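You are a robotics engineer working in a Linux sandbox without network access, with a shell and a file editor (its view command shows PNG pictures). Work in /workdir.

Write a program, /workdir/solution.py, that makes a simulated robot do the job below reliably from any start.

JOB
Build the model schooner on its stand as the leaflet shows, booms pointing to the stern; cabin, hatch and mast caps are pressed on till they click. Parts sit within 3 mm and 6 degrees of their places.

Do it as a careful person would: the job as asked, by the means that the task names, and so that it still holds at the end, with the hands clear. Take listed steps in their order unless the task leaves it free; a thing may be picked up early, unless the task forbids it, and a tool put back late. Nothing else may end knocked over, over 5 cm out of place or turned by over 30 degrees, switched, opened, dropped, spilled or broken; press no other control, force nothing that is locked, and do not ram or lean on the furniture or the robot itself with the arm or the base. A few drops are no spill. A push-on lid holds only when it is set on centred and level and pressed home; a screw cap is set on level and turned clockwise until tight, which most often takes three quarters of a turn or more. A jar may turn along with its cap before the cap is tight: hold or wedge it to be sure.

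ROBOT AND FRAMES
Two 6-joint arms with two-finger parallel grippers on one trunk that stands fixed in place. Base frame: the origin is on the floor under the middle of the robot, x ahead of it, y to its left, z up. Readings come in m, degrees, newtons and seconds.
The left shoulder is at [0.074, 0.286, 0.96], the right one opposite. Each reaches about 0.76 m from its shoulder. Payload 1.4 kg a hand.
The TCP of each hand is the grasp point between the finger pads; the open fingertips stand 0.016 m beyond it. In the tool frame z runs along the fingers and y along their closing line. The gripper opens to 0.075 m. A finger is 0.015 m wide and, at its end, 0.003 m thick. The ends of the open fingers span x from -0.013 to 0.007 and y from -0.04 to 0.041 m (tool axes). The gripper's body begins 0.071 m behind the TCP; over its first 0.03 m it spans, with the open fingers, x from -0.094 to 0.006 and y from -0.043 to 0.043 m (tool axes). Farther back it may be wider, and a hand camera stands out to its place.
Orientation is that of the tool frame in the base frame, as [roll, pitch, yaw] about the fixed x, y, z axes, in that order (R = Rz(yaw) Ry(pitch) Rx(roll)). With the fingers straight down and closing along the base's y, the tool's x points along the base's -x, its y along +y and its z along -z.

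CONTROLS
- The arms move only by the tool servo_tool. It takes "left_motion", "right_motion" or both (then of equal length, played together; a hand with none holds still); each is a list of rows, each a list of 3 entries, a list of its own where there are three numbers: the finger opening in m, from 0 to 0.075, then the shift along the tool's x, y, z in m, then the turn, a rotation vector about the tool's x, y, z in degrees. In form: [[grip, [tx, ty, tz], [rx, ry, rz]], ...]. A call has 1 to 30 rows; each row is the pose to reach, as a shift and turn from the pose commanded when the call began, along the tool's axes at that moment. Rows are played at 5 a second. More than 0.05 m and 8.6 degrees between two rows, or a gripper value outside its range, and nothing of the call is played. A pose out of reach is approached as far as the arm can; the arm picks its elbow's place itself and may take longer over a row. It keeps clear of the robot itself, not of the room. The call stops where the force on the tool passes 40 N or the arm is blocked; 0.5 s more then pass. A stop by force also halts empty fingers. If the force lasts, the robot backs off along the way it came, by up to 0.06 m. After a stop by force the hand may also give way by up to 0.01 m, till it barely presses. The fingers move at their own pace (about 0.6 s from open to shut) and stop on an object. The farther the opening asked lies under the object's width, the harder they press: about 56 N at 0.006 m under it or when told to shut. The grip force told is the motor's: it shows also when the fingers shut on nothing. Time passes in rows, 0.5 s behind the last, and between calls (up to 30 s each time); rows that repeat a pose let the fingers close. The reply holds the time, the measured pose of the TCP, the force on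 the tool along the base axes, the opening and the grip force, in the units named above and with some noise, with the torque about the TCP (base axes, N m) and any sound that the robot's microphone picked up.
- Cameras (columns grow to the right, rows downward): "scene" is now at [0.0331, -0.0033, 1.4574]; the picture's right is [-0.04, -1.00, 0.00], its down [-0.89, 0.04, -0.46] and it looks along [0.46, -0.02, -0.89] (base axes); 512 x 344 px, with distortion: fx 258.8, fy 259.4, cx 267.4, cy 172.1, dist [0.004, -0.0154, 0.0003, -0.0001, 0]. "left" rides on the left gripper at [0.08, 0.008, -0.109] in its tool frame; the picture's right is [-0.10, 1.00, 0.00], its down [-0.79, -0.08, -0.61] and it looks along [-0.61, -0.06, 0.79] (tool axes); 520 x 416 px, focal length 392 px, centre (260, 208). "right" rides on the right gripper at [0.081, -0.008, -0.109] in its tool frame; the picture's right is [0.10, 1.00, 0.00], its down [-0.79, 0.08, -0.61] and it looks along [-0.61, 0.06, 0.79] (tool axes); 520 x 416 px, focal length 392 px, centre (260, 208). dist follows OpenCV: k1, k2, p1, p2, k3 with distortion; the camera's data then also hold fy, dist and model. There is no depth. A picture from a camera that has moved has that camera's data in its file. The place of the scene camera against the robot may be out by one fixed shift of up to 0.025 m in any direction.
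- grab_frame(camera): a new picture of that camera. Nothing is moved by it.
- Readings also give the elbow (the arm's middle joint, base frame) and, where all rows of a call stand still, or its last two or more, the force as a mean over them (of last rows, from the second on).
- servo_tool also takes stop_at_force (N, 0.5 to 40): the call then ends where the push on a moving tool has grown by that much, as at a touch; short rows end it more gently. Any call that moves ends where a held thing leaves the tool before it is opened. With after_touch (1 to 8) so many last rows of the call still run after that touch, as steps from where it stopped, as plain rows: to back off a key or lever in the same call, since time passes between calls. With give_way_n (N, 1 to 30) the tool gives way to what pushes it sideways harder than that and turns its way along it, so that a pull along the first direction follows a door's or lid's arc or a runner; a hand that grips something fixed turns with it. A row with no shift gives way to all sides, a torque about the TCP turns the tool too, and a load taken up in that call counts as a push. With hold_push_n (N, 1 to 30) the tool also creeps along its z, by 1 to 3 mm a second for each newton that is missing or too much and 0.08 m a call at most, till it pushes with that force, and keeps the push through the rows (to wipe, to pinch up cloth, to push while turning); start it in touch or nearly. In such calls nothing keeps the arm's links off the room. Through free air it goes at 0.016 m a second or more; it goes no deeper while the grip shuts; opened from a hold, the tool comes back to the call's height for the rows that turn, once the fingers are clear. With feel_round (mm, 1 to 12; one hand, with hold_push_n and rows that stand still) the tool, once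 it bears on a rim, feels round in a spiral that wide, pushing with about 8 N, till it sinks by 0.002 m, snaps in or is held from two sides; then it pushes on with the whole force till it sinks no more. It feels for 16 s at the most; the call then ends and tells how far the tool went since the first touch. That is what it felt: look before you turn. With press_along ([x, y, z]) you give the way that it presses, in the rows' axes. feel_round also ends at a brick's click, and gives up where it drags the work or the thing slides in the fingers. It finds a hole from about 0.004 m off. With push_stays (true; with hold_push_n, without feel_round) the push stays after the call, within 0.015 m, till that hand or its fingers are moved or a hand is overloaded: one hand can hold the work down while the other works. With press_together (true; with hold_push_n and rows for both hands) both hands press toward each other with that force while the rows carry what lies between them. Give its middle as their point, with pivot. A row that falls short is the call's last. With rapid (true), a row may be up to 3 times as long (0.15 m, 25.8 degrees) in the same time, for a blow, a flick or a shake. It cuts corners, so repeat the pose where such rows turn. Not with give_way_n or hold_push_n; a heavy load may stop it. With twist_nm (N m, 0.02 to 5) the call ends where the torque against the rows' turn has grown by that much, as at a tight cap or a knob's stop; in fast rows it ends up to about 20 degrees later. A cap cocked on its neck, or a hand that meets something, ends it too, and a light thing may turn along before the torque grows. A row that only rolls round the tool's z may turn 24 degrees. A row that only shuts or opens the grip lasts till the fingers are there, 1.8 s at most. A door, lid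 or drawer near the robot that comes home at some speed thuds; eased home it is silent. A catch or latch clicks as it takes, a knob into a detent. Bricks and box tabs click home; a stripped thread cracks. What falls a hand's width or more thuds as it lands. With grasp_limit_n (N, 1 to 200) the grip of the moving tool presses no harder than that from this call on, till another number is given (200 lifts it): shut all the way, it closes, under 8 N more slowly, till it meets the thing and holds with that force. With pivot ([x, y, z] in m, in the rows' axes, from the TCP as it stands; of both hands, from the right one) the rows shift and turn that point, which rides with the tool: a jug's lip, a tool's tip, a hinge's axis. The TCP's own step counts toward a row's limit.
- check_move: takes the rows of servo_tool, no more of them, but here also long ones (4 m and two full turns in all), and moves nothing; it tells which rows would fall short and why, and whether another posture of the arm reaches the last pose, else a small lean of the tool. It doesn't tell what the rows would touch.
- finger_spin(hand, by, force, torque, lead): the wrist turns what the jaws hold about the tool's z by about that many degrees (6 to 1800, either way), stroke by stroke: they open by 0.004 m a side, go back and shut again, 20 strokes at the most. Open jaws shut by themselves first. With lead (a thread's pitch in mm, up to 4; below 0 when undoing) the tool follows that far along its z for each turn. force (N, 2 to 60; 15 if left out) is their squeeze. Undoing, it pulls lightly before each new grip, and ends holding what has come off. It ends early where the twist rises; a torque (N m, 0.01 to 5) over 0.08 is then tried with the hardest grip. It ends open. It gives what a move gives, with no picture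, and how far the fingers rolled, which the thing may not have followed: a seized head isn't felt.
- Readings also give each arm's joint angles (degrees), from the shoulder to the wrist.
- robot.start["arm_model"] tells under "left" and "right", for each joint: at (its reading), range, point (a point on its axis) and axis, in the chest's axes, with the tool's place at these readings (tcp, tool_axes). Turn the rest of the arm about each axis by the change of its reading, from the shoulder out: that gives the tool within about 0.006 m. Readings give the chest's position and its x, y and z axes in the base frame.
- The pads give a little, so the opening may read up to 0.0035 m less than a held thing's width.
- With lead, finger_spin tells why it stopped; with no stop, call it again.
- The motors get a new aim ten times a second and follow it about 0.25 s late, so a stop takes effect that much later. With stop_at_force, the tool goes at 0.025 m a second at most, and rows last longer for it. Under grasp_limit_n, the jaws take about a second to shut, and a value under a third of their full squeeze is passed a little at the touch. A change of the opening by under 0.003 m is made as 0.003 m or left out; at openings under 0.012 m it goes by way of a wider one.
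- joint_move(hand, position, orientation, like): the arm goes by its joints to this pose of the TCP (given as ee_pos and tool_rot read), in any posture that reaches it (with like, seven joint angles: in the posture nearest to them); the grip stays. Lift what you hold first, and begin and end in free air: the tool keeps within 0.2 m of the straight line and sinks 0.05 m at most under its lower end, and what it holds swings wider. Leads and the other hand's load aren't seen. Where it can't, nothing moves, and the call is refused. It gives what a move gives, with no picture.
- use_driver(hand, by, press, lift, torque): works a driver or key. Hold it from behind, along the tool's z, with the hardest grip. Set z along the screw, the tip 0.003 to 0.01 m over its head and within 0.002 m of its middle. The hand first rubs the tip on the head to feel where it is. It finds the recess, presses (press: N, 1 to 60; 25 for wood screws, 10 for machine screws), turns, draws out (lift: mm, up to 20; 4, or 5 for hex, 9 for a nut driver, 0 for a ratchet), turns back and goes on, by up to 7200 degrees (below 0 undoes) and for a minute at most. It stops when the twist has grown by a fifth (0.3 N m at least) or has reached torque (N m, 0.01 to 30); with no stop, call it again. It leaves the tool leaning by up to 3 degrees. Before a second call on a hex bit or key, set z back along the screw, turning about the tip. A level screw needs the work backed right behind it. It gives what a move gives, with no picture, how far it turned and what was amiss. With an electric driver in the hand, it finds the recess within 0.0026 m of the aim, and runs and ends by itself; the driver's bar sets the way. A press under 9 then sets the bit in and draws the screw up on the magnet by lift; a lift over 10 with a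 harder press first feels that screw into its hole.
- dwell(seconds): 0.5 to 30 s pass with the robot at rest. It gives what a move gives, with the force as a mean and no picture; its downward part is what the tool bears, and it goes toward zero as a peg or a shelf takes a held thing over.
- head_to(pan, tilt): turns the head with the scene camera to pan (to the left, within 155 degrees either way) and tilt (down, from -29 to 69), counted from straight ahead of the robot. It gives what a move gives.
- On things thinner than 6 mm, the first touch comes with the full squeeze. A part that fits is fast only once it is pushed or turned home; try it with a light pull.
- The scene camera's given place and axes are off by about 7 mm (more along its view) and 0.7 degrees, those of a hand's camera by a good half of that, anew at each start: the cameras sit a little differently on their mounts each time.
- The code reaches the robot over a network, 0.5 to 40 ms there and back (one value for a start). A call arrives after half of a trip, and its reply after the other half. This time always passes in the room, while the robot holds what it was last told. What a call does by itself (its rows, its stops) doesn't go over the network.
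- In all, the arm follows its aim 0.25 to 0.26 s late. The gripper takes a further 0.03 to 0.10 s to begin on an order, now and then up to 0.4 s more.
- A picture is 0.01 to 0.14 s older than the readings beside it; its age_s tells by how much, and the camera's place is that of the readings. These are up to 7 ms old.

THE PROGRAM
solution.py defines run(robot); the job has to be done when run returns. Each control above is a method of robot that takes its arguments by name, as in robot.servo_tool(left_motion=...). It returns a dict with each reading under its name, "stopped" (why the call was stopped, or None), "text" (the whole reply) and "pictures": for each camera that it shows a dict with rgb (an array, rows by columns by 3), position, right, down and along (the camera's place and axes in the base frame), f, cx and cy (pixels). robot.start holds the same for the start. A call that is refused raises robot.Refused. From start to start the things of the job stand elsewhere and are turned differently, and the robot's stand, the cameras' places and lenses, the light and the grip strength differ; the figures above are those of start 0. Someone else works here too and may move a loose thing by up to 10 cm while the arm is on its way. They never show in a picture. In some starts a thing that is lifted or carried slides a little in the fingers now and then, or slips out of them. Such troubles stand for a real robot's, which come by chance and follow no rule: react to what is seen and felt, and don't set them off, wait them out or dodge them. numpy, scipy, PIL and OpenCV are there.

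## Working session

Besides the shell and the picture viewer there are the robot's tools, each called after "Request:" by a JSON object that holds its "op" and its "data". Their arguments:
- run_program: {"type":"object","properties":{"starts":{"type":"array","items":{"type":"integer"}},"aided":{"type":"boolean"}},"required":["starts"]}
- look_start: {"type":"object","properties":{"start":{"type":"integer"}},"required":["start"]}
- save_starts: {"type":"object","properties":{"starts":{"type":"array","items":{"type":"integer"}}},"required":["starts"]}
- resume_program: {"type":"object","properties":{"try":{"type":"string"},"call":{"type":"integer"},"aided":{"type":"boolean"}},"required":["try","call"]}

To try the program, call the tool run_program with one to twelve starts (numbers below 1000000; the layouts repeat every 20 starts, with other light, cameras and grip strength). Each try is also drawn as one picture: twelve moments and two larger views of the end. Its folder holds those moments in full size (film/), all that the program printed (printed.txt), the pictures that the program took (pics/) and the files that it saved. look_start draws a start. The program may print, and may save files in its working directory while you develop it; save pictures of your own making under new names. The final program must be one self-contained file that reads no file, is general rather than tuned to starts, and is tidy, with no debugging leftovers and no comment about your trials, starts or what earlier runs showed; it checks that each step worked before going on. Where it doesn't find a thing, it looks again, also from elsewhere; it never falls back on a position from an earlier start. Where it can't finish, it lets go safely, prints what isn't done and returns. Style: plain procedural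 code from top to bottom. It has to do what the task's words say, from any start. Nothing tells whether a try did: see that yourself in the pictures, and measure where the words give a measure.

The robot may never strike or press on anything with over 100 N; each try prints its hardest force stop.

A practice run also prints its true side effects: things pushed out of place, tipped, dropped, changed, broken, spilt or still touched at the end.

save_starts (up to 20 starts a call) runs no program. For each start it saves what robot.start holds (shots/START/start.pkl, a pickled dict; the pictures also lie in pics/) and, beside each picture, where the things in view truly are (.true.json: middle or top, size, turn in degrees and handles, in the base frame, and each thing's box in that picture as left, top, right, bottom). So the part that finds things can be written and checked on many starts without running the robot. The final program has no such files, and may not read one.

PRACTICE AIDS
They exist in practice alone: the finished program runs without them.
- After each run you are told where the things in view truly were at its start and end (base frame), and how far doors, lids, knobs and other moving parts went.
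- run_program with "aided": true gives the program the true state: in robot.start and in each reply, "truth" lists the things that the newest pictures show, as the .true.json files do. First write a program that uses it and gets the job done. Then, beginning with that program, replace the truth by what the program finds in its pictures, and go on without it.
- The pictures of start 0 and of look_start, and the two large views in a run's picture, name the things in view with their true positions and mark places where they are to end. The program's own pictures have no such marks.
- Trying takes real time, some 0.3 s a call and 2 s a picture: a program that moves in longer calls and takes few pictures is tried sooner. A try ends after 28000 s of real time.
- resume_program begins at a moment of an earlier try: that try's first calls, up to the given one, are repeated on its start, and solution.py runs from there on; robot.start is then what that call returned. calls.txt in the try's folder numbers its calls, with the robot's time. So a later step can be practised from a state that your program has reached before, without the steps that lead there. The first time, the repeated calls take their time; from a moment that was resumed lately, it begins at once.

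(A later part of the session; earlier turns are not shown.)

```bash
cd /workdir; cat src/e_world.py src/f_motion.py
```

```text
# ---------------------------------------------------------------- what is known: one Kalman filter over all poses

world = Record()
ARM_ERRORS = np.array([[1.5, 1.5, 1.5, 4, 2.5, 2.5],  # joint offsets in degrees
                       [0.01, 0.05, 0.1, 0.8, 1.5, 2],  # flex in degrees per newton metre
                       [0.12, 0.05, 0.05, 0.1, 0.1, 0.12],  # backlash
                       [0.1, 0.1, 0.1, 0.15, 0.15, 0.15]]) * DEG  # a rest that drifts with the posture


def add_node(name, local, doubt, parent=None, **more):
    """A pose that rides on its parent's; the filter holds its error as a nudge along the parent's axes."""
    slots = len(world.covariance) + np.arange(len(doubt))
    world.covariance = block_diag(world.covariance, doubt)
    world.nodes.append(Record(name=name, local=local, parent=parent, slots=slots, effect=np.eye(6), **more))
    return world.nodes[-1]


def pose_of(node):
    return np.eye(4) if node is None else pose_of(node.parent) @ node.local


def slopes_of(node, point):
    """How the filter's unknowns nudge the node about this point, along the base axes."""
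    slopes = np.zeros((6, len(world.covariance)))
    while node is not None:
        above = pose_of(node.parent)
        slopes[:, node.slots] = lever(point - carry(above, node.local[:3, 3])) @ both(above[:3, :3]) @ node.effect
        node = node.parent
    return slopes


def doubt_between(node, reference, point):
    slopes = slopes_of(node, point) - slopes_of(reference, point)
    return slopes @ world.covariance @ slopes.T


def learn(node, reference, information, pull):
    """Takes in a measurement of the node against the reference: its information and its pull on the node."""
    point = pose_of(node)[:3, 3]
    slopes = slopes_of(node, point) - slopes_of(reference, point)
    shared = world.covariance @ slopes.T
    gain = shared @ np.linalg.inv(np.eye(6) + information @ slopes @ shared)
    change = gain @ pull
    world.covariance -= gain @ information @ shared.T
    world.covariance = (world.covariance + world.covariance.T) / 2
    for each in world.nodes:
        if each.name in HANDS:
            each.errors += change[each.slots].reshape(4, 6)
            update_arm(each)
        else:
            each.local = nudged(each.local, change[each.slots])


def attach(node, parent):
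    """From now on the node rides on this parent."""
    pose, above = pose_of(node), pose_of(parent)
    change = np.eye(len(world.covariance))
    change[node.slots] = both(above[:3, :3].T) @ (slopes_of(node, pose[:3, 3]) - slopes_of(parent, pose[:3, 3]))
    world.covariance = change @ world.covariance @ change.T
    node.parent, node.local = parent, inverse(above) @ pose


def loosen(node, doubt, about=None):
    """Allows for an unknown nudge of the node, given along the axes and about the origin of a pose."""
    about = pose_of(node) if about is None else about
    into = both(pose_of(node.parent)[:3, :3].T) @ lever(pose_of(node)[:3, 3] - about[:3, 3]) @ both(about[:3, :3])
    world.covariance[np.ix_(node.slots, node.slots)] += into @ doubt @ into.T


def reset(node, parent, local, doubt):
    world.covariance[node.slots, :] = world.covariance[:, node.slots] = 0
    world.covariance[np.ix_(node.slots, node.slots)] = doubt
    node.parent, node.local = parent, local


def error_terms(arm, q):
    return np.array([np.ones(6), joint_effects(q)[1], arm.slack, np.ones(6)])


def update_arm(arm):
    """The true joint angles and tool pose that follow from the arm's reading."""
    arm.q = arm.reading + (arm.errors * arm.terms).sum(0)
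    arm.local = link_poses(np.eye(4), arm.q)[6]


def note_reading(arm, tool):
    reading = joints_for(SHOULDERS[arm.name], tool)
    moved, arm.reading = reading - arm.reading, reading
    arm.slack = np.clip(arm.slack + moved / (0.15 * DEG), -1, 1)
    kept, drift = np.exp(-norm(moved) / (30 * DEG)), arm.slots[18:]
    arm.errors[3] *= kept
    world.covariance[drift, :] *= kept
    world.covariance[:, drift] *= kept
    world.covariance[drift, drift] += (1 - kept ** 2) * ARM_ERRORS[3] ** 2
    arm.terms = error_terms(arm, reading)
    update_arm(arm)
    arm.effect = np.tile(joint_effects(arm.q)[0], 4) * arm.terms.ravel()


def read_tool(reply, hand):
    return frame(reply[hand + "_ee_pos"], Rotation.from_euler("xyz", reply[hand + "_tool_rot"], degrees=True).as_matrix())


def note_reply(reply):
    for hand, arm in world.arms.items():
        note_reading(arm, read_tool(reply, hand))
        arm.width = reply[hand + "_width"]
    return reply


def begin(robot):
    vars(world).update(robot=robot, covariance=np.zeros((0, 0)), nodes=[], things=[], arms={}, fixtures=[PLATFORM],
                       random=np.random.default_rng(1))
    for hand in HANDS:
        tool = read_tool(robot.start, hand)
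        base = add_node("shoulder", shifted(SHOULDERS[hand], (-0.013, 0, 0.004)), spread(14, 0.15))
        arm = add_node(hand, np.eye(4), np.diag(ARM_ERRORS.ravel() ** 2), base, errors=np.zeros((4, 6)), slack=np.zeros(6),
                       reading=joints_for(SHOULDERS[hand], tool), command=tool, opening=OPEN, load=None,
                       synced=False, forward=np.ones(6, bool), leads=np.outer((1, -1), FRICTION))
        arm.errors[0, 3] = -4 * DEG
        arm.camera = add_node("camera", camera_mount(hand), spread((3, 3, 4), 0.4), arm,
                              given=inverse(tool) @ make_view(robot.start["pictures"][hand]).pose)
        world.arms[hand] = arm
    note_reply(robot.start)


def arm_bodies(arm, q=None, opening=None):
    """An arm's bodies as (shape, pose) pairs: fingers, palm, motor, links and camera."""
    poses = link_poses(arm.parent.local, arm.q if q is None else q)
    return (gripper(poses[6], arm.width if opening is None else opening) + [(MOTOR, poses[6])]
            + [(shape, poses[link]) for link, shape in LINKS.items()] + [(CAMERA_STALK[arm.name], poses[6])])


def placed(things):
    return [(thing.shape, pose_of(thing)) for thing in things]


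# ---------------------------------------------------------------- looking

FIT_NOISE = spread(0.08, 0.06)


def aim_view(view, without=()):
    """Gives the view its present pose and all that may block its sight."""
    view.pose = pose_of(view.camera)
    view.blockers = placed(thing for thing in world.things if thing not in without)
    for arm in world.arms.values():
        view.blockers += arm_bodies(arm)[:3] if view.camera is arm.camera else arm_bodies(arm)
    return view


def take_picture(arm):
    view = make_view(world.robot.grab_frame(camera=arm.name)["pictures"][arm.name])
    note_reading(arm, view.pose @ inverse(arm.camera.given))
    view.camera = arm.camera
    return aim_view(view)


def take_in(fit, node, reference):
    """Lets the filter learn from a fit of the node's shape in a picture of the reference camera."""
    damping = np.linalg.inv(np.eye(6) + fit.information @ FIT_NOISE)
    pull = fit.pull + fit.information @ step_between(pose_of(node), fit.pose)
    learn(node, reference, damping @ fit.information, damping @ pull)


def slid(view, pose, shape, pixels):
    """The pose shifted by that many pixels in the picture."""
    distance = (carry(pose, shape.centre) - view.pose[:3, 3]) @ view.pose[:3, 2]
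    return shifted(pose, view.pose[:3, :2] @ pixels * distance / view.focal)


def measure(view, thing):
    """Fits a thing where it is expected. Returns the fit, or None where too little of it is in sight."""
    aim_view(view, [thing])
    pose = pose_of(thing)
    edges = visible_edges(thing.shape, pose, view)
    if edges.weights.sum() < 12:
        return None
    doubt = doubt_between(thing, view.camera, pose[:3, 3]) + FIT_NOISE
    slopes = edge_slopes(view, pose, thing.shape.points[edges.index], edges.normals)
    reach = int(min(3 * np.sqrt((slopes @ doubt * slopes).sum(1).max()) + 2, 80))
    start = slid(view, pose, thing.shape, best_shift(view, [(thing.shape, pose)], reach)) if reach > 7 else pose
    fit = fit_shape(thing.shape, pose, view, doubt, (min(reach, 7), 3, 2) if reach > 3 else (3, 2), start)
    step = step_between(pose, fit.pose)
    fit.surprise = step @ np.linalg.solve(doubt, step)
    fit.good = fit.surprise < 40 and (fit.support > 0.4 if reach < 20 else fit.support > 0.5 and fit.support * fit.count > 40)
    if fit.good:
        take_in(fit, thing, view.camera)
    return fit


def snapshot():
    return world.covariance.copy(), [(node, node.local, vars(node).get("errors", np.zeros(0)).copy()) for node in world.nodes]


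def restore(saved):
    world.covariance = saved[0].copy()
    for node, local, errors in saved[1]:
        node.local = local
        if node.name in HANDS:
            node.errors = errors.copy()
            update_arm(node)


def measure_all(view):
    """Measures all things in sight, the plainest first. An unsure camera tries several to begin with and keeps the best outcome."""
    amounts = {thing: visible_edges(thing.shape, pose_of(thing), aim_view(view, [thing])).weights.sum() for thing in world.things}
    order = [thing for thing in sorted(amounts, key=amounts.get, reverse=True) if amounts[thing] >= 12]
    loose = [thing for thing in order if not rides_on(thing, view.camera.parent or view.camera)]
    unsure = loose and np.trace(doubt_between(loose[0], view.camera, pose_of(loose[0])[:3, 3])[:3, :3]) > 0.008 ** 2
    before = snapshot()
    best = (0.42 * sum(amounts[thing] for thing in loose) * bool(unsure), {}, before)
    for first in loose[:4] if unsure else order[:1]:
        restore(before)
        fits = {thing: measure(view, thing) for thing in sorted(order, key=lambda thing: thing is not first)}
        total = sum(fit.support * fit.count for fit in fits.values() if fit and fit.good)
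        best = max((total, fits, snapshot()), best, key=lambda outcome: outcome[0])
    restore(best[2])
    view.fits = best[1]
    return aim_view(view)


def look(arm):
    return measure_all(take_picture(arm))


def shows(view, thing):
    return bool(view.fits.get(thing) and view.fits[thing].good)


def calibrate_mount(arm, view):
    """Finds the camera's place on its hand from the outline of the open fingers."""
    tool = pose_of(arm)
    view.blockers = [(PALM, tool)]
    start = shifted(tool, view.pose[:3, :2] @ best_shift(view, [(OPEN_FINGERS, tool)], 30) * 0.14 / view.focal)
    fit = fit_shape(OPEN_FINGERS, tool, view, doubt_between(arm, arm.camera, tool[:3, 3]), (10, 6, 3, 2, 2), start)
    if fit.support > 0.4:
        take_in(fit, arm, arm.camera)
    return fit.support > 0.4


# ---------------------------------------------------------------- moving

RUN_UP = np.array([0.5, 0.7, 0.7, 0.9, 0.9, 0.9]) * DEG


def leeway(arm, q):
    """How far each joint is from its limit; the wrist also has to stay ahead of the shoulder."""
    reading, upper, lower = q - arm.errors[0], q[..., 1:2], q[..., 1:2] + q[..., 2:3]
    out = UPPER_ARM * np.sin(upper) + FOREARM[0] * np.cos(lower) + FOREARM[2] * np.sin(lower)
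    return np.where(out > 0.08, np.minimum(reading - LOWEST, HIGHEST - reading), -1)


def reach(arm, tool):
    """The joint angles for this pose of the tool, or None."""
    q = joints_for(arm.parent.local, tool)
    return q if leeway(arm, q).min() > 0 else None


def joints_or_trouble(arm, tool):
    q = reach(arm, tool)
    if q is None:
        raise Trouble("out of the %s arm's reach" % arm.name)
    return q


def tool_at(arm, q):
    return link_poses(arm.parent.local, q)[6]


def rides_on(node, other):
    return node is not None and (node is other or rides_on(node.parent, other))


def load_of(arm):
    return next((thing for thing in world.things if thing.parent is arm), None)


def other_arm(arm):
    return world.arms[OTHER[arm.name]]


def obstacles_for(arm, without=(), other_at=None):
    """All that this arm has to keep clear of, with the other arm where it is or in the given posture."""
    things = [thing for thing in world.things if not any(rides_on(thing, other) for other in (arm, *without))]
    return boxed([(placed(things), 0), (world.fixtures, 0.004), (arm_bodies(other_arm(arm), other_at), 0.025)])


def boxed(groups):
    """Obstacles from groups of bodies, each group with a distance to keep on top."""
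    bodies = [body for group, _ in groups for body in group]
    clouds = [carry(pose, shape.cloud) for shape, pose in bodies]
    return Record(bodies=bodies, clouds=clouds, pads=np.array([pad for group, pad in groups for _ in group]),
                  low=np.array([cloud.min(0) for cloud in clouds]), high=np.array([cloud.max(0) for cloud in clouds]))


def gap(bodies, obstacles, enough=0.05, floor=TABLE, hopeless=-3 * MM):
    """The least distance of these bodies from the table and the obstacles, up to what is enough."""
    least = enough
    for shape, pose in bodies:
        corners = carry(pose, shape.corners)
        low, high = corners.min(0), corners.max(0)
        least = min(least, low[2] - floor)
        apart = np.maximum(obstacles.low - high, low - obstacles.high).max(1) - obstacles.pads
        for k in np.flatnonzero(apart < least):
            if least < hopeless:
                return least
            (other, other_pose), cloud, pad = obstacles.bodies[k], obstacles.clouds[k], obstacles.pads[k]
            near = cloud[(np.maximum(low - cloud, cloud - high) < max(least, 0) + pad).all(1)]
            if len(near):
                least = min(least, clearance(shape, (near - pose[:3, 3]) @ pose[:3, :3]).min() - pad)
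            least = min(least, clearance(other, carry(inverse(other_pose) @ pose, shape.cloud)).min() - pad)
    return least


def moving_bodies(arm, q, opening=None):
    """The bodies of the arm and of its load at these joint angles."""
    bodies = arm_bodies(arm, q, opening)
    return bodies + [(thing.shape, bodies[2][1] @ thing.local) for thing in world.things if thing.parent is arm]


def span(one, two):
    return np.linalg.norm((one - two) * LEVERS, axis=-1)


def find_way(arm, goal):
    """Corner postures of a free way to the goal: two trees of postures grow from its ends till they meet."""
    obstacles, start, opening = obstacles_for(arm), arm.q, max(arm.opening, arm.width)
    limits = np.minimum(leeway(arm, start), 0) - 1e-9
    ends = [(gap(moving_bodies(arm, end, opening), obstacles, hopeless=-1) - 2 * MM, end) for end in (start, goal)]

    def advance(a, b, margin):
        done, last = 0.0, a
        while done < span(a, b):
            q = a + (b - a) * done / span(a, b)
            needed = min(margin, *(room + 8 * margin * span(q, end) for room, end in ends))
            spare = gap(moving_bodies(arm, q, opening), obstacles, needed + 0.04, hopeless=needed) - needed
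            if spare < 0 or (leeway(arm, q) < limits).any():
                return last
            done, last = done + 0.6 * spare + 0.005, q
        return b

    def grow(tree, toward, margin):
        branch = tree[span(np.array([branch[-1] for branch in tree]), toward).argmin()]
        tip = advance(branch[-1], toward, margin)
        if tip is toward or span(tip, branch[-1]) > 0.01:
            tree.append(branch + [tip if tip is toward else 0.8 * tip + 0.2 * branch[-1]])
        return tip is toward

    for margin, rounds in ((0.025, 120), (0.014, 250), (0.005, 500)):
        trees = [[start]], [[goal]]
        for k in range(rounds):
            near, far = trees[k % 2], trees[1 - k % 2]
            tip = near[world.random.integers(len(near))][-1]
            aim = tip + world.random.uniform() * (PARKED - tip) * (0, 1, 1, 0.5, 0.5, 0) * (k % 3 > 0)
            count = len(near)
            if k:
                grow(near, aim + world.random.normal(size=6) * world.random.uniform(0.02, 0.16) / np.sqrt(LEVERS), margin)
            if (len(near) > count or not k) and grow(far, near[-1][-1], margin):
                rest, corners = trees[0][-1][1:] + trees[1][-1][-2::-1], [start]
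                while rest:
                    skip = next((n for n in range(len(rest) - 1, 0, -1) if advance(corners[-1], rest[n], margin) is rest[n]), 0)
                    corners, rest = corners + [rest[skip]], rest[skip + 1:]
                if k > 100 or margin < 0.02: log("  hard way", margin, k, len(corners))  #D
                return corners
    log("no way", [round(room * 1000) for room, _ in ends], start / DEG, goal / DEG)  #D
    raise Trouble("no free way for the %s arm" % arm.name)


def send(arm, aims, **options):
    """Plays these poses, given as the robot reads them, as rows."""
    for first in range(0, len(aims), 30):
        rows = [inverse(arm.command) @ aim for aim in aims[first:first + 30]]
        rows = [[arm.opening, row[:3, 3].tolist(), (turn_of(row[:3, :3]) / DEG).tolist()] for row in rows]
        reply = note_reply(world.robot.servo_tool(**{arm.name + "_motion": rows}, **options))
        arm.command = aims[first:first + 30][-1]
        if reply["stopped"] or "hold_push_n" in options:
            arm.command, arm.synced = read_tool(reply, arm.name), False
            break
    return reply


def play(arm, path, **options):
    """Follows a path of true joint angles; the aim leads each joint by what its friction takes in that direction."""
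    aims, last = [], arm.q
    for q in path:
        arm.forward = np.where(abs(q - last) > 0.02 * DEG, q > last, arm.forward)
        reading, last = q - (arm.errors * error_terms(arm, q)).sum(0), q
        aims.append(link_poses(SHOULDERS[arm.name], reading + np.where(arm.forward, *arm.leads))[6])
    reply = send(arm, aims, **options)
    if reply["stopped"]:
        raise Trouble("the %s arm was stopped: %s" % (arm.name, reply["stopped"]))
    return reply


def note_leads(arm):
    """Learns from a slow move through free air how far the aim has to lead each joint."""
    leads = np.clip(joints_for(SHOULDERS[arm.name], arm.command) - arm.reading, -2.5 * DEG, 2.5 * DEG)
    arm.leads = np.where([arm.forward, ~arm.forward], leads, arm.leads)


def sync(arm):
    """Makes the robot's commanded pose known again, by a move of the joints to where the arm is."""
    aim = link_poses(SHOULDERS[arm.name], np.clip(arm.reading, LOWEST, HIGHEST))[6]
    angles = Rotation.from_matrix(aim[:3, :3]).as_euler("xyz", degrees=True)
    note_reply(world.robot.joint_move(hand=arm.name, position=aim[:3, 3].tolist(), orientation=angles.tolist()))
    arm.command, arm.synced = aim, True


def travel(arm, goal):
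    """Goes to a posture by a free way; the other arm is parked if it is in the way."""
    if not arm.synced:
        sync(arm)
    other = boxed([(arm_bodies(other_arm(arm)), 0.025)])
    if goal is not PARKED and not load_of(other_arm(arm)):
        if min(gap(moving_bodies(arm, q), other, floor=0) for q in np.linspace(goal, arm.q, 5)[:-1]) < 0.02:
            park(other_arm(arm))
    corners, path = find_way(arm, goal), []
    for a, b in zip(corners, corners[1:]):
        tools = [tool_at(arm, q) for q in np.linspace(a, b, 6)]
        steps = [step_between(one, two) for one, two in zip(tools, tools[1:])]
        count = math.ceil(5 * max(max(norm(step[:3]) / 0.035, norm(step[3:]) / (6 * DEG)) for step in steps) + 1e-6)
        path += [*np.linspace(a, b, count + 1)[1:], b]
    arm.leads = (arm.leads + np.outer((1, -1), FRICTION)) / 2
    play(arm, path)
    if span(arm.q, goal) > 0.025:
        arm.synced = False
        raise Trouble("the %s arm didn't get where it was sent" % arm.name)


def park(arm):
    if abs(arm.q - PARKED).max() > 5 * DEG:
        travel(arm, PARKED)


def glide(arm, goal, pace=0.01, free=True):
    """Moves the tool straight to the goal, by that far a row; free means that it touches nothing."""
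    start = pose_of(arm)
    step = step_between(start, goal)
    count = math.ceil(max(norm(step[:3]) / pace, norm(step[3:]) / (4 * DEG), 1))
    play(arm, [joints_or_trouble(arm, nudged(start, step * min(1, k / count))) for k in range(1, count + 2)])
    if free:
        note_leads(arm)


def run_in(arm, goal, back):
    """Comes to the goal from a little way back, so that each joint always runs in from the same side."""
    q = joints_or_trouble(arm, goal)
    run = joints_for(arm.parent.local, shifted(goal, back)) - q
    run = np.maximum(abs(run), RUN_UP) * np.where(run > -0.02 * DEG, 1, -1)
    run *= min(1, *((leeway(arm, q) + 3 * DEG) / abs(run)), 5 * DEG / abs(run).max())
    play(arm, [q + run * share for share in (0.7, 1, 1, 0.6, 0.3, 0.1, 0, 0)])
    note_leads(arm)


def set_opening(arm, opening):
    arm.opening = opening
    return send(arm, [arm.command] * 2)


def view_postures(arm, target, distance, count, tilt=45):
    """Postures in which the camera looks past the fingertips at the target, from about that distance."""
    mount = arm.camera.local
    for _ in range(count):
        yaw, pitch, roll, far, up, side = world.random.uniform(-1, 1, 6)
        axes = turn(Z * yaw * np.pi) @ turn(Y * (pitch + 0.3) * -tilt * DEG) @ turn(X * roll * tilt * 0.7 * DEG) @ DOWN
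        sight = mount[:3, :3] @ unit((0.12 * side, -0.2 + 0.1 * up, 1))
        q = reach(arm, frame(target - axes @ (mount[:3, 3] + sight * distance * (1 + 0.12 * far)), axes))
        if q is not None:
            yield q


def view_from(arm, q, without=()):
    """What the arm's camera would have before it in this posture."""
    blockers = placed(thing for thing in world.things if not rides_on(thing, arm) and thing not in without)
    own = moving_bodies(arm, q)
    return Record(pose=own[2][1] @ arm.camera.local, focal=392, centre=np.array([260, 208]), size=np.array([520, 416]),
                  blockers=blockers + own[:3] + own[8:] + arm_bodies(other_arm(arm)))


def best_view(arm, thing, target, distance, earlier=(), avoid=()):
    """A free posture from which the thing shows well, in another direction than from the earlier places, or None."""
    pose, scored = pose_of(thing), []
    for q in itertools.islice(view_postures(arm, target, distance, 2000, 65), 120):
        view = view_from(arm, q, [thing])
        sight = view.pose[:3, 3] - target
        edges = visible_edges(thing.shape, pose, view)
        near = np.exp(-np.linalg.norm(carry(pose, thing.shape.points[edges.index]) - target, axis=1) / 0.06)
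        fresh = min([1] + [0.1 + norm(np.cross(unit(sight), unit(place - target))) for place in earlier])
        scored.append((edges.weights @ near * fresh / norm(sight) / (1 + 0.15 * span(q, arm.q)), len(scored), q))
    obstacles, more = obstacles_for(arm), boxed([([PLATFORM, *avoid], 0.02)])
    for score, _, q in sorted(scored, reverse=True):
        bodies = moving_bodies(arm, q, OPEN)
        if score > 0 and leeway(arm, q).min() > 3 * DEG and min(gap(bodies, obstacles), gap(bodies, more)) > 0.018:
            return q
    return None
```

```bash
cd /workdir; cat src/g_find.py src/h_plan.py
```

```text
# ---------------------------------------------------------------- finding things

BIG = ("leaflet", "tray", "stand", *PLANKS)
AREA = np.array([(0.14, -0.72), (0.96, 0.72)])


def level_view(view, pitch):
    """The view as if it looked straight down, with that much of the table to a pixel."""
    eye = view.pose[:3, 3]
    level = Record(pose=frame(eye, np.diag([1, -1, -1])), focal=(eye[2] - TABLE) / pitch, blockers=view.blockers,
                   centre=np.array([eye[0] - AREA[0, 0], AREA[1, 1] - eye[1]]) / pitch, size=(np.ptp(AREA, axis=0) / pitch).astype(int))
    places = on_level(level, np.dstack(np.meshgrid(*map(np.arange, level.size))), TABLE)
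    pixels = project(view, places)
    level.image = pixels_at(view.image, pixels)
    level.shown = ((pixels > 0) & (pixels < view.size)).all(2)
    return level


def ground_at(view, pixel, height):
    """The place on the table, or on a flat top, under what shows in this pixel from that height over it."""
    for thing in sorted(world.things, key=lambda thing: -pose_of(thing)[2, 3]):
        if thing.name in (*PLANKS, "tray", "stand"):
            pose = pose_of(thing)
            top = carry(pose, thing.shape.solids[0].points)[:, 2].max()
            place = on_level(view, pixel, top + height) - Z * height
            if clearance(thing.shape, carry(inverse(pose), [place - Z * MM]))[0] < 0:
                return place
    return on_level(view, pixel, TABLE + height) - Z * height


def unexplained(view):
    """Which pixels show neither the robot nor a known thing that stands out from the table."""
    free = view.shown.astype(np.uint8)
    for shape, pose in view.blockers:
        for solid in shape.solids:
            points = carry(pose, solid.points)
            if solid.colour != "pale wood" and points[:, 2].max() < view.pose[2, 3] - 0.02:
                cv2.fillConvexPoly(free, cv2.convexHull(project(view, points).round().astype(np.int32)), 0)
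    return cv2.erode(free, np.ones((3, 3)))


def rated(name, pose, view, doubt, reaches=(3, 2, 2)):
    """A fit of a thing near this pose, with a score for its edges and its colours."""
    fit = fit_shape(SHAPES[name], pose, view, doubt, reaches)
    fit.name, fit.tint = name, tint(SHAPES[name], fit.pose, view)
    fit.score = fit.support * fit.count / (fit.count + 4) + 0.4 * fit.tint
    return fit


def likely_poses(level, name, pixel, reach, rests, keep=4):
    """The resting poses near a pixel of a level view whose edges and colours go best with it."""
    shape, found = SHAPES[name], []
    squares = windows(level.edges, reach)
    colours = {colour: windows(share, reach) for colour, share in level.shares.items()}
    pitch = (level.pose[2, 3] - TABLE) / level.focal
    for rest in rests:
        upright = abs(rest[2, 2]) > 0.999
        count = 1 if name in ROUND and upright else int(np.clip(2.2 * shape.radius / pitch, 24, 90))
        place = on_level(level, pixel, TABLE) if name in BIG else ground_at(level, pixel, np.ptp(shape.solids[0].points @ rest[2]) * 0.7)
        for yaw in np.arange(count) * 2 * np.pi / count:
            pose = resting(name, turn(Z * yaw) @ rest, place)
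            edges = visible_edges(shape, pose, level)
            pixels, names = (values[::1 + len(values) // 60] for values in visible_skin(shape, pose, level))
            if len(pixels):
                u, v = pixels.round().astype(int).T
                scores = edge_scores(squares, edges) / (edges.weights.sum() + 4) + 0.3 / len(u) * sum(
                    colours[colour][v[names == colour], u[names == colour]].sum((0, 1)) for colour in set(names))
                found.append((scores.max(), len(found), slid(level, pose, shape, peak_of(scores) - reach)))
    return [pose for _, _, pose in sorted(found, reverse=True)[:keep]]


def outline_heat(level, name, shares):
    """For each pixel of a level view, how well a big thing standing there goes with it when turned best."""
    shape, pitch = SHAPES[name], (level.pose[2, 3] - TABLE) / level.focal
    half = int(1.6 * shape.radius / pitch) + 2
    field = np.pad(np.dstack([level.edges, shares]), ((half, half), (half, half), (0, 0)))
    bare = Record(**vars(level) | dict(blockers=[], centre=level.centre + 1000, size=level.size + 2000))
    place = on_level(level, np.argwhere(level.shown).mean(0)[::-1], TABLE)
    heat = 0
    for yaw in np.arange(90) * 4 * DEG:
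        pose, kernel = resting(name, turn(Z * yaw), place), np.zeros((2 * half + 1, 2 * half + 1, 4), np.float32)
        edges, skin = visible_edges(shape, pose, bare), visible_skin(shape, pose, bare)[0]
        (u, v), (x, y) = (np.clip(p - project(bare, place) + half + 0.5, 0, 2 * half).astype(int).T for p in (edges.pixels, skin))
        a, b = edges.normals.T
        np.add.at(kernel[..., :3], (v, u), ([a * a - 0.3, 2 * a * b, b * b - 0.3] * edges.weights).T / edges.weights.sum())
        np.add.at(kernel[..., 3], (y, x), 0.2 / len(skin))
        heat = np.maximum(heat, cv2.matchTemplate(field, kernel, cv2.TM_CCORR))
    return heat


def sightings(view, name, near=None, within=0.15, rests=None, most=3):
    """Fits of all that looks like a thing of this name in the view, the best first."""
    shape = SHAPES[name]
    pitch = max(1.1 * (view.pose[2, 3] - TABLE) / view.focal, shape.radius / 45, 0.6 * MM)
    level = level_view(view, pitch)
    free = unexplained(level)
    level.edges = edge_field(level.image, 1.2) * level.shown[..., None]
    level.shares = {solid.colour: colour_share(level.image, solid.colour) * level.shown for solid in shape.solids}
    shares = free * np.max([level.shares[solid.colour] for solid in shape.solids[:2 if name == "cabin" else 1]], 0)
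    if name in BIG:
        heat, reach = outline_heat(level, name, shares), 5
    else:
        width = np.sort(np.ptp(shape.corners, axis=0))[1] / pitch
        heat = cv2.GaussianBlur(shares, (0, 0), 0.35 * width) - 0.8 * cv2.GaussianBlur(shares, (0, 0), 1.5 * width)
        reach = int(0.6 * shape.radius / pitch) + 3
    if near is not None:
        heat *= cv2.circle(np.zeros_like(heat), project(level, near).astype(int), int(within / pitch), 1, -1)
    fits = []
    for _ in range(most):
        pixel = peak_of(heat)
        if heat.max() < 0.1:
            break
        for pose in likely_poses(level, name, pixel, reach, rests or rests_of(name)):
            fits.append(rated(name, pose, view, doubt_of_resting(view, pose)))
        cv2.circle(heat, pixel, int(min(0.7 * shape.radius, 0.03) / pitch) + 3, 0, -1)
    return sorted(fits, key=lambda fit: -fit.score)


def doubt_of_resting(view, pose):
    return spread((3, 3, 1), (0.5, 0.5, 6)) + doubt_between(None, view.camera, pose[:3, 3])


# ---------------------------------------------------------------- planning grips and the stations on a part's way

def plank_grips(name):
    """Planks are gripped across their top edges, best near the middle."""
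    (_, (stern, length, beam), thickness, _, _) = PLANKS[name]
    return [(Y, beam * width, (stern + along * length, 0, thickness - 0.5), (span * length, 0, 0), cost)
            for along, span, width, cost in ((0.46, 0.13, 1, 0), (0.22, 0.06, 0.97, 1.5), (0.68, 0.05, 0.96, 1.5), (0.08, 0.06, 0.85, 3))]


def sleeve_grips():
    return [(turn(Z * angle * DEG) @ Y, 13.7, (0, 0, 42), (0, 0, 34), abs(angle) / 40) for angle in (0, -25, 25, -45, 45)]


GRIPS = {name: plank_grips(name) for name in PLANKS} | {  # closing axis, width, middle and half sizes of the gripped patch, cost
    "stand": [(turn(Z * angle * DEG) @ Y, 5.5, (0, 0, 65), (0, 0, 38), abs(angle) / 100) for angle in range(-75, 91, 15)],
    "cabin": [(Y, 33.5, (0, 0, 10), (10, 0, 7.8), 0), (X, 37.8, (0, 0, 10), (0, 10, 7.8), 0.1), (Z, 17.8, (0, 0, 8.9), (15, 14, 0), 0.3)],
    "hatch": [(Y, 31.3, (0, 0, 7), (9, 0, 5.8), 0), (X, 27.5, (0, 0, 7), (0, 9, 5.8), 0), (Z, 12.8, (0, 0, 6.4), (12, 13, 0), 0.3)],
    "bowsprit": [(Y, 10.1, (0, 0, 5), (12, 0, 5), 0), (Y, 9.5, (34, 0, 5), (18, 0, 5), 1), (Z, 9.9, (31, 0, 5), (24, 3, 0), 0.5),
                 (X, 68, (22, 0, 5), (0, 3, 5), 1.5)],
    "cask": [(Y, 13.7, (0, 0, 8.5), (0, 0, 5), 0)],
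    "helm": [(Y, 10.8, (0, 0, 8), (5.4, 0, 8), 0), (X, 14, (-1.6, 0, 9), (0, 5, 7), 0.6)],
    "mast": [(Y, 7.5, (0, 0, 85), (0, 0, 40), 0)],
    "jib": [(Y, 10.8, (0, 0, 13), (5.4, 0, 12), 0), (X, 10.8, (0, 0, 12), (0, 5.4, 11), 0.2), (Y, 2.2, (-4, 0, 52), (20, 0, 18), 0.5)],
    "small gaff": sleeve_grips(), "large gaff": sleeve_grips(),
    "cap": [(Y, 14.6, (0, 0, 6), (0, 0, 5.5), 0)],
}
GRIP_SETS = {}
FINGER_CORNERS = np.unique(FINGERS[1].corners, axis=0)
ROOMY, SLACK, HOVER, TRANSFER = 0.005, 0.008, 0.015, 3.0


def spins_of(name):
    """The turns about its own axis that leave a part looking the same."""
    count = 24 if name in ROUND else 2 if name in ("cabin", "hatch") else 1
    return np.array([frame(axes=turn(Z * 2 * np.pi * k / count)) for k in range(count)])


def grip_family(shape, axis, width, middle, halves, count):
    """Tool poses that pinch this patch and keep clear of the rest of the part, with how much they touch and where."""
    random = np.random.default_rng(2)
    patch = box(*(np.linspace(m - h, m + h, min(int(1.4 * h), 30) + 1) for m, h in zip(middle, halves))) * MM
    along = Rotation.from_rotvec(np.outer(random.uniform(0, 2 * np.pi, count), axis)).apply(unit(np.cross(axis, (3, 5, 8))))
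    across = np.outer(random.choice((-1, 1), count), axis)
    poses = np.tile(np.eye(4), (count, 1, 1))
    poses[:, :3, :3] = np.stack([np.cross(across, along), across, along], -1)
    on_pad = np.column_stack([random.uniform(-5, 6, count), np.zeros(count), 15.5 - 13 * random.random(count) ** 1.5]) * MM
    poses[:, :3, 3] = random.choice(patch, count) - (poses[:, :3, :3] @ on_pad[..., None])[..., 0]
    x, _, z = np.moveaxis((patch - poses[:, None, :3, 3]) @ poses[:, :3, :3], -1, 0) / MM
    touch = np.clip([(16 - z) / 4, (z + 11) / 4, (7 - x) / 2, (x + 5 + 0.3 * (16 - z)) / 2], 0, 1).prod(0) + 1e-9
    points = (shape.cloud[::2] - poses[:, None, :3, 3]) @ poses[:, :3, :3]
    free = np.array([clearance(PALM, each).min() > MM for each in points])
    points[..., 1] = abs(points[..., 1]) - (width + 3) * MM / 2
    free &= [clearance(FINGERS[1], each[each[:, 1] > -MM]).min(initial=1) >= MM for each in points]
    shares = touch.sum(1) / np.percentile(touch.sum(1), 80)
    keep = free & (shares > 0.15)
    return poses[keep], shares[keep], (touch @ patch / touch.sum(1, keepdims=True))[keep]


def grips_of(name):
    """Many poses of the tool on a part, each with its width, the lines that the pads align, and a cost."""
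    if name not in GRIP_SETS:
        shape, rows = SHAPES[name], []
        for axis, width, middle, halves, cost in GRIPS[name]:
            count = int((2000 if name in ROUND else 7000) / len(GRIPS[name]) ** 0.6)
            for pose, share, contact in zip(*grip_family(shape, axis, width, middle, halves, count)):
                off_centre = norm(np.cross(contact - shape.centre * (name in PLANKS, 0, 1), axis))
                rows.append((pose, width * MM, np.array(halves) > 0, cost + 3 * max(0, 1 - share) ** 2 + off_centre / 0.08))
        GRIP_SETS[name] = Record(**dict(zip(("poses", "widths", "lines", "costs"), map(np.array, zip(*rows)))))
    return GRIP_SETS[name]


def station(local, parent=None, depth=0.0, cost=0.0, final=False):
    """A place for a part: on a flat top, or that deep in or on something."""
    return Record(local=local, parent=parent, depth=depth, cost=cost, final=final)


def strain(arm, tools):
    """A cost for coming near the joints' limits."""
    spare = leeway(arm, joints_for(arm.parent.local, tools))
    return np.where(spare.min(-1) > DEG, (np.maximum(0, 1 - spare / (20 * DEG)) ** 2).sum(-1), np.inf)


def rough_costs(arm, tools, widths, depth, obstacles, least):
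    """The cost of each tool pose from the arm's reach and from how near the hand's corners come to things."""
    costs = np.maximum(strain(arm, tools), strain(arm, tools + np.outer(np.eye(4)[2] * (depth + HOVER if depth else 0.004), np.eye(4)[3])))
    index = np.flatnonzero(np.isfinite(costs))
    finger = FINGER_CORNERS + Y * (widths[index, None, None] + SLACK) / 2
    body = np.tile(np.vstack([PALM.corners, CAMERA_STALK[arm.name].corners]), (len(index), 1, 1))
    points = np.hstack([finger, finger * (1, -1, 1), body]) @ tools[index, :3, :3].transpose(0, 2, 1) + tools[index, None, :3, 3]
    room = points[..., 2] - TABLE
    for (shape, pose), low, high in zip(obstacles.bodies, obstacles.low, obstacles.high):
        if len(index) and (np.maximum(low - tools[0, :3, 3], tools[0, :3, 3] - high) < 0.2).all():
            near = ((points > low - ROOMY) & (points < high + ROOMY)).all(2) & (room.min(1, keepdims=True) > least)
            room[near] = np.minimum(room[near], clearance(shape, carry(inverse(pose), points[near])))
    tips, rest = room[:, :2 * len(FINGER_CORNERS)].min(1), room[:, 2 * len(FINGER_CORNERS):].min(1)
    costs[index] += np.where((tips > 1.6 * least) & (rest > 3 * least), 0.3 * (1 + tools[index, 2, 2]) + 2.5 * np.maximum(0, 1 - tips / 0.005) ** 2
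                             + np.maximum(0, 1 - rest / 0.02) ** 2, np.inf)
    return costs


def room_at(arm, tool, opening, obstacles, enough=ROOMY):
    q = reach(arm, tool)
    return -1 if q is None else gap(arm_bodies(arm, q, opening), obstacles, enough, floor=0)


def examine(arm, shape, pose, tool, width, depth, obstacles, least=MM, slack=SLACK):
    """Whether a grip is free at a station: the least room that it has, and the way out for the empty hand."""
    itself, opening = boxed([([(shape, pose)], 0)]), min(OPEN, width + slack)
    room = room_at(arm, tool, opening, obstacles)
    for height in np.arange(depth + HOVER, 0, -0.03) if depth else ():
        room = room if room < least else min(room, room_at(arm, shifted(tool, Z * height), width, obstacles))
    for way in (-tool[:3, 2], unit(Z - tool[:3, 2]), Z) if room >= least else ():
        rooms = [room]
        for length in np.arange(0.012, 0.13, 0.012):
            out = shifted(tool, way * length)
            own = room_at(arm, out, opening, itself, 0.012)
            rooms.append(room_at(arm, out, opening, obstacles) if own > least else -1)
            if rooms[-1] < least:
                break
            if length > 0.03 and own >= 0.012:
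                return Record(room=min(rooms), out=way * length)
    return None


def cheapest_route(costs, stations, legs):
    """The cheapest chain of up to that many transfers from the first station to a final one."""
    values, tables = np.array([0 if each.final else np.inf for each in stations]), []
    for _ in range(legs):
        arrivals = costs + (values + [each.cost for each in stations])[:, None]
        arrivals[0] = np.inf
        totals = costs + arrivals.min(0) + TRANSFER
        tables.append((totals.argmin(1), arrivals))
        values = np.where([each.final for each in stations], 0, totals.min(1))
    route, here = [], 0
    for choices, arrivals in tables[::-1]:
        if np.isfinite(values[0]) and not stations[here].final:
            route.append((here, choices[here], arrivals[:, choices[here]].argmin()))
            here = route[-1][2]
    return values[0], route


def plan_route(thing, stations, legs, worst=np.inf):
    """The first transfer of the best route over these stations, or None. Grips are checked only as they are chosen."""
    grips, spins, arms = grips_of(thing.name), spins_of(thing.name), list(world.arms.values())
    held = thing.parent in arms
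    if held:
        own = dict(poses=inverse(thing.local), widths=thing.width, lines=grips.lines[0], costs=0)
        grips = Record(**{key: np.concatenate([[value], getattr(grips, key)[:None if legs > 1 else 0]]) for key, value in own.items()})
    count, checked = len(grips.poses), {}
    needed = np.where(held & (np.arange(count) == 0), 0, MM)
    obstacles = [obstacles_for(arm, [thing], PARKED) for arm in arms]
    poses = np.array([pose_of(each) @ spins for each in stations])
    costs = np.array([[np.hstack([rough_costs(arm, pose @ grips.poses, grips.widths, each.depth, around, MM * (not held)) + grips.costs / 2
                                  for arm, around in zip(arms, obstacles)]) for pose in spun] for spun, each in zip(poses, stations)])
    if held:
        costs[0] = np.inf
        costs[0, 0, arms.index(thing.parent) * count] = 0
        checked[0, 0, arms.index(thing.parent) * count] = None
    least = costs.min(1)
    for _ in range(1500):
        value, route = cheapest_route(least, stations, legs)
        if not value < worst:
            return None
        keys = [(n, costs[n, :, column].argmin(), column) for start, column, end in route for n in (start, end)]
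        if all(key in checked for key in keys):
            hand, index = divmod(keys[0][2], count)
            return Record(arm=arms[hand], grip=grips.poses[index], width=grips.widths[index], lines=grips.lines[index], value=value,
                          spins=[spins[key[1]] for key in keys[:2]], to=stations[route[0][2]], legs=len(route),
                          outs=[checked[key] and checked[key].out for key in keys[:2]])
        for n, spin, column in set(keys) - set(checked):
            hand, index = divmod(column, count)
            pose, grip = poses[n, spin], grips.poses[index]
            found = checked[n, spin, column] = examine(arms[hand], thing.shape, pose, pose @ grip, grips.widths[index],
                                                       stations[n].depth, obstacles[hand], needed[index])
            costs[n, spin, column] += 0.6 * (1 - found.room / ROOMY) ** 2 if found else np.inf
            if not found:
                alike = abs((grips.poses - grip)[:, :3] * (1, 1, 1, 25)).max((1, 2)) < 0.17
                costs[n, spin, hand * count + np.flatnonzero(alike)] += 0.15
            least[n] = costs[n].min(0)
    return None


HULL = make_shape([(np.vstack([box((-134, 100), (-42, 42), (0, 100)), box((168,), (-3, 3), (0, 100))]), "black")], step=6)


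def named(name):
    return [thing for thing in world.things if thing.name == name]


def is_loose(thing):
    return thing.name not in ("tray", "leaflet") and not any(thing is part for part in world.fitted.values())


def apart(one, two, enough):
    """The distance between two (shape, pose) pairs, up to what is enough."""
    return gap([one], boxed([([two], 0)]), enough, floor=0)


def in_the_yard(name, pose, site):
    """Whether a thing lying there is in the way of the ship, or too near it to be picked up."""
    margin = 0.014 if name in PLANKS else 0.04
    return apart((SHAPES[name], pose), (SHAPES["stand"] if name in ("keel", "red plank") else HULL, site), margin) < margin


def free_stations(thing, count, final=False):
    """Places on the table and on the tray, clear of other things, where the part can be put down."""
    tray, shape, found = named("tray")[0], thing.shape, []
    others = [other for other in world.things if other is not thing and other is not tray]
    obstacles, tray_body = boxed([(placed(others), 0), (world.fixtures, 0.03)]), placed([tray])[0]
    pits = carry(tray_body[1], np.array([(*hole[:2], 0) for hole in TRAY_HOLES + [(-65, -70)] + [seat[1] for seat in TRAY_SEATS]]) * MM)
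    rests = [rest for rest in rests_of(thing.name) if thing.name != "cask" or rest[2, 2] < 0.9]
    for _ in range(40 * count):
        x, y, yaw = world.random.uniform((0.2, -0.55, 0), (0.56, 0.5, 2 * np.pi))
        pose = resting(thing.name, turn(Z * yaw) @ rests[len(found) % len(rests)], np.array([x, y, TABLE]))
        points = carry(pose, shape.cloud)
        if (points[:, :2] @ world.table[:, :2].T + world.table[:, 2]).max() > 0 or in_the_yard(thing.name, pose, world.site):
            continue
        if clearance(tray.shape, carry(inverse(tray_body[1]), points * (1, 1, 0) + Z * (TABLE + 0.012))).max() < -0.008:
            pose = shifted(pose, Z * (TRAY_TOP - TABLE))
            room = np.linalg.norm(points[:, None, :2] - pits[:, :2], axis=2).min() + 0.008
        else:
            room = apart((shape, pose), tray_body, 0.05)
        room = min(room, gap([(shape, pose)], obstacles, 0.05, floor=0))
        if room > (0.016 if thing.name in PLANKS else 0.025):
            found.append(station(pose, cost=max(0, 1 - room / 0.05) * 2, final=final))
            if len(found) == count:
                break
    return found


def seat_stations(seat):
    """The seat, and for a part that can sit there turned wrongly, those ways as stations on its way."""
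    name, base, place, depth, _ = SEATS[seat]
    turns = (0, 90, 180, 270) if name in ("helm", "bowsprit", "jib") else (0, -50, 50) if "gaff" in name else (0,)
    stations = [station(frame(np.array(place) * MM, turn(Z * angle * DEG)), world.fitted[base], depth * MM, 1.5 * (angle != 0), angle == 0)
                for angle in turns]
    around = boxed([(placed(part for key, part in world.fitted.items() if key not in (base, seat)), 0)])
    return [each for each in stations if each.final or gap([(SHAPES[name], shifted(pose_of(each), Z * 0.003))], around, 0.003) >= 0.003]


def route_to(thing, stations):
    """The first transfer toward a final one of these stations: straight there if that is easy, else by way of others."""
    start = [station(pose_of(thing), depth=thing.depth)]
    direct = plan_route(thing, start + [each for each in stations if each.final], 1)
    if direct and direct.value < 2.2 * TRANSFER:
        return direct
    for count in (24, 80):
        roundabout = plan_route(thing, start + stations + free_stations(thing, count), 3, direct.value - 1 if direct else np.inf)
        if roundabout or direct:
            return roundabout or direct
```

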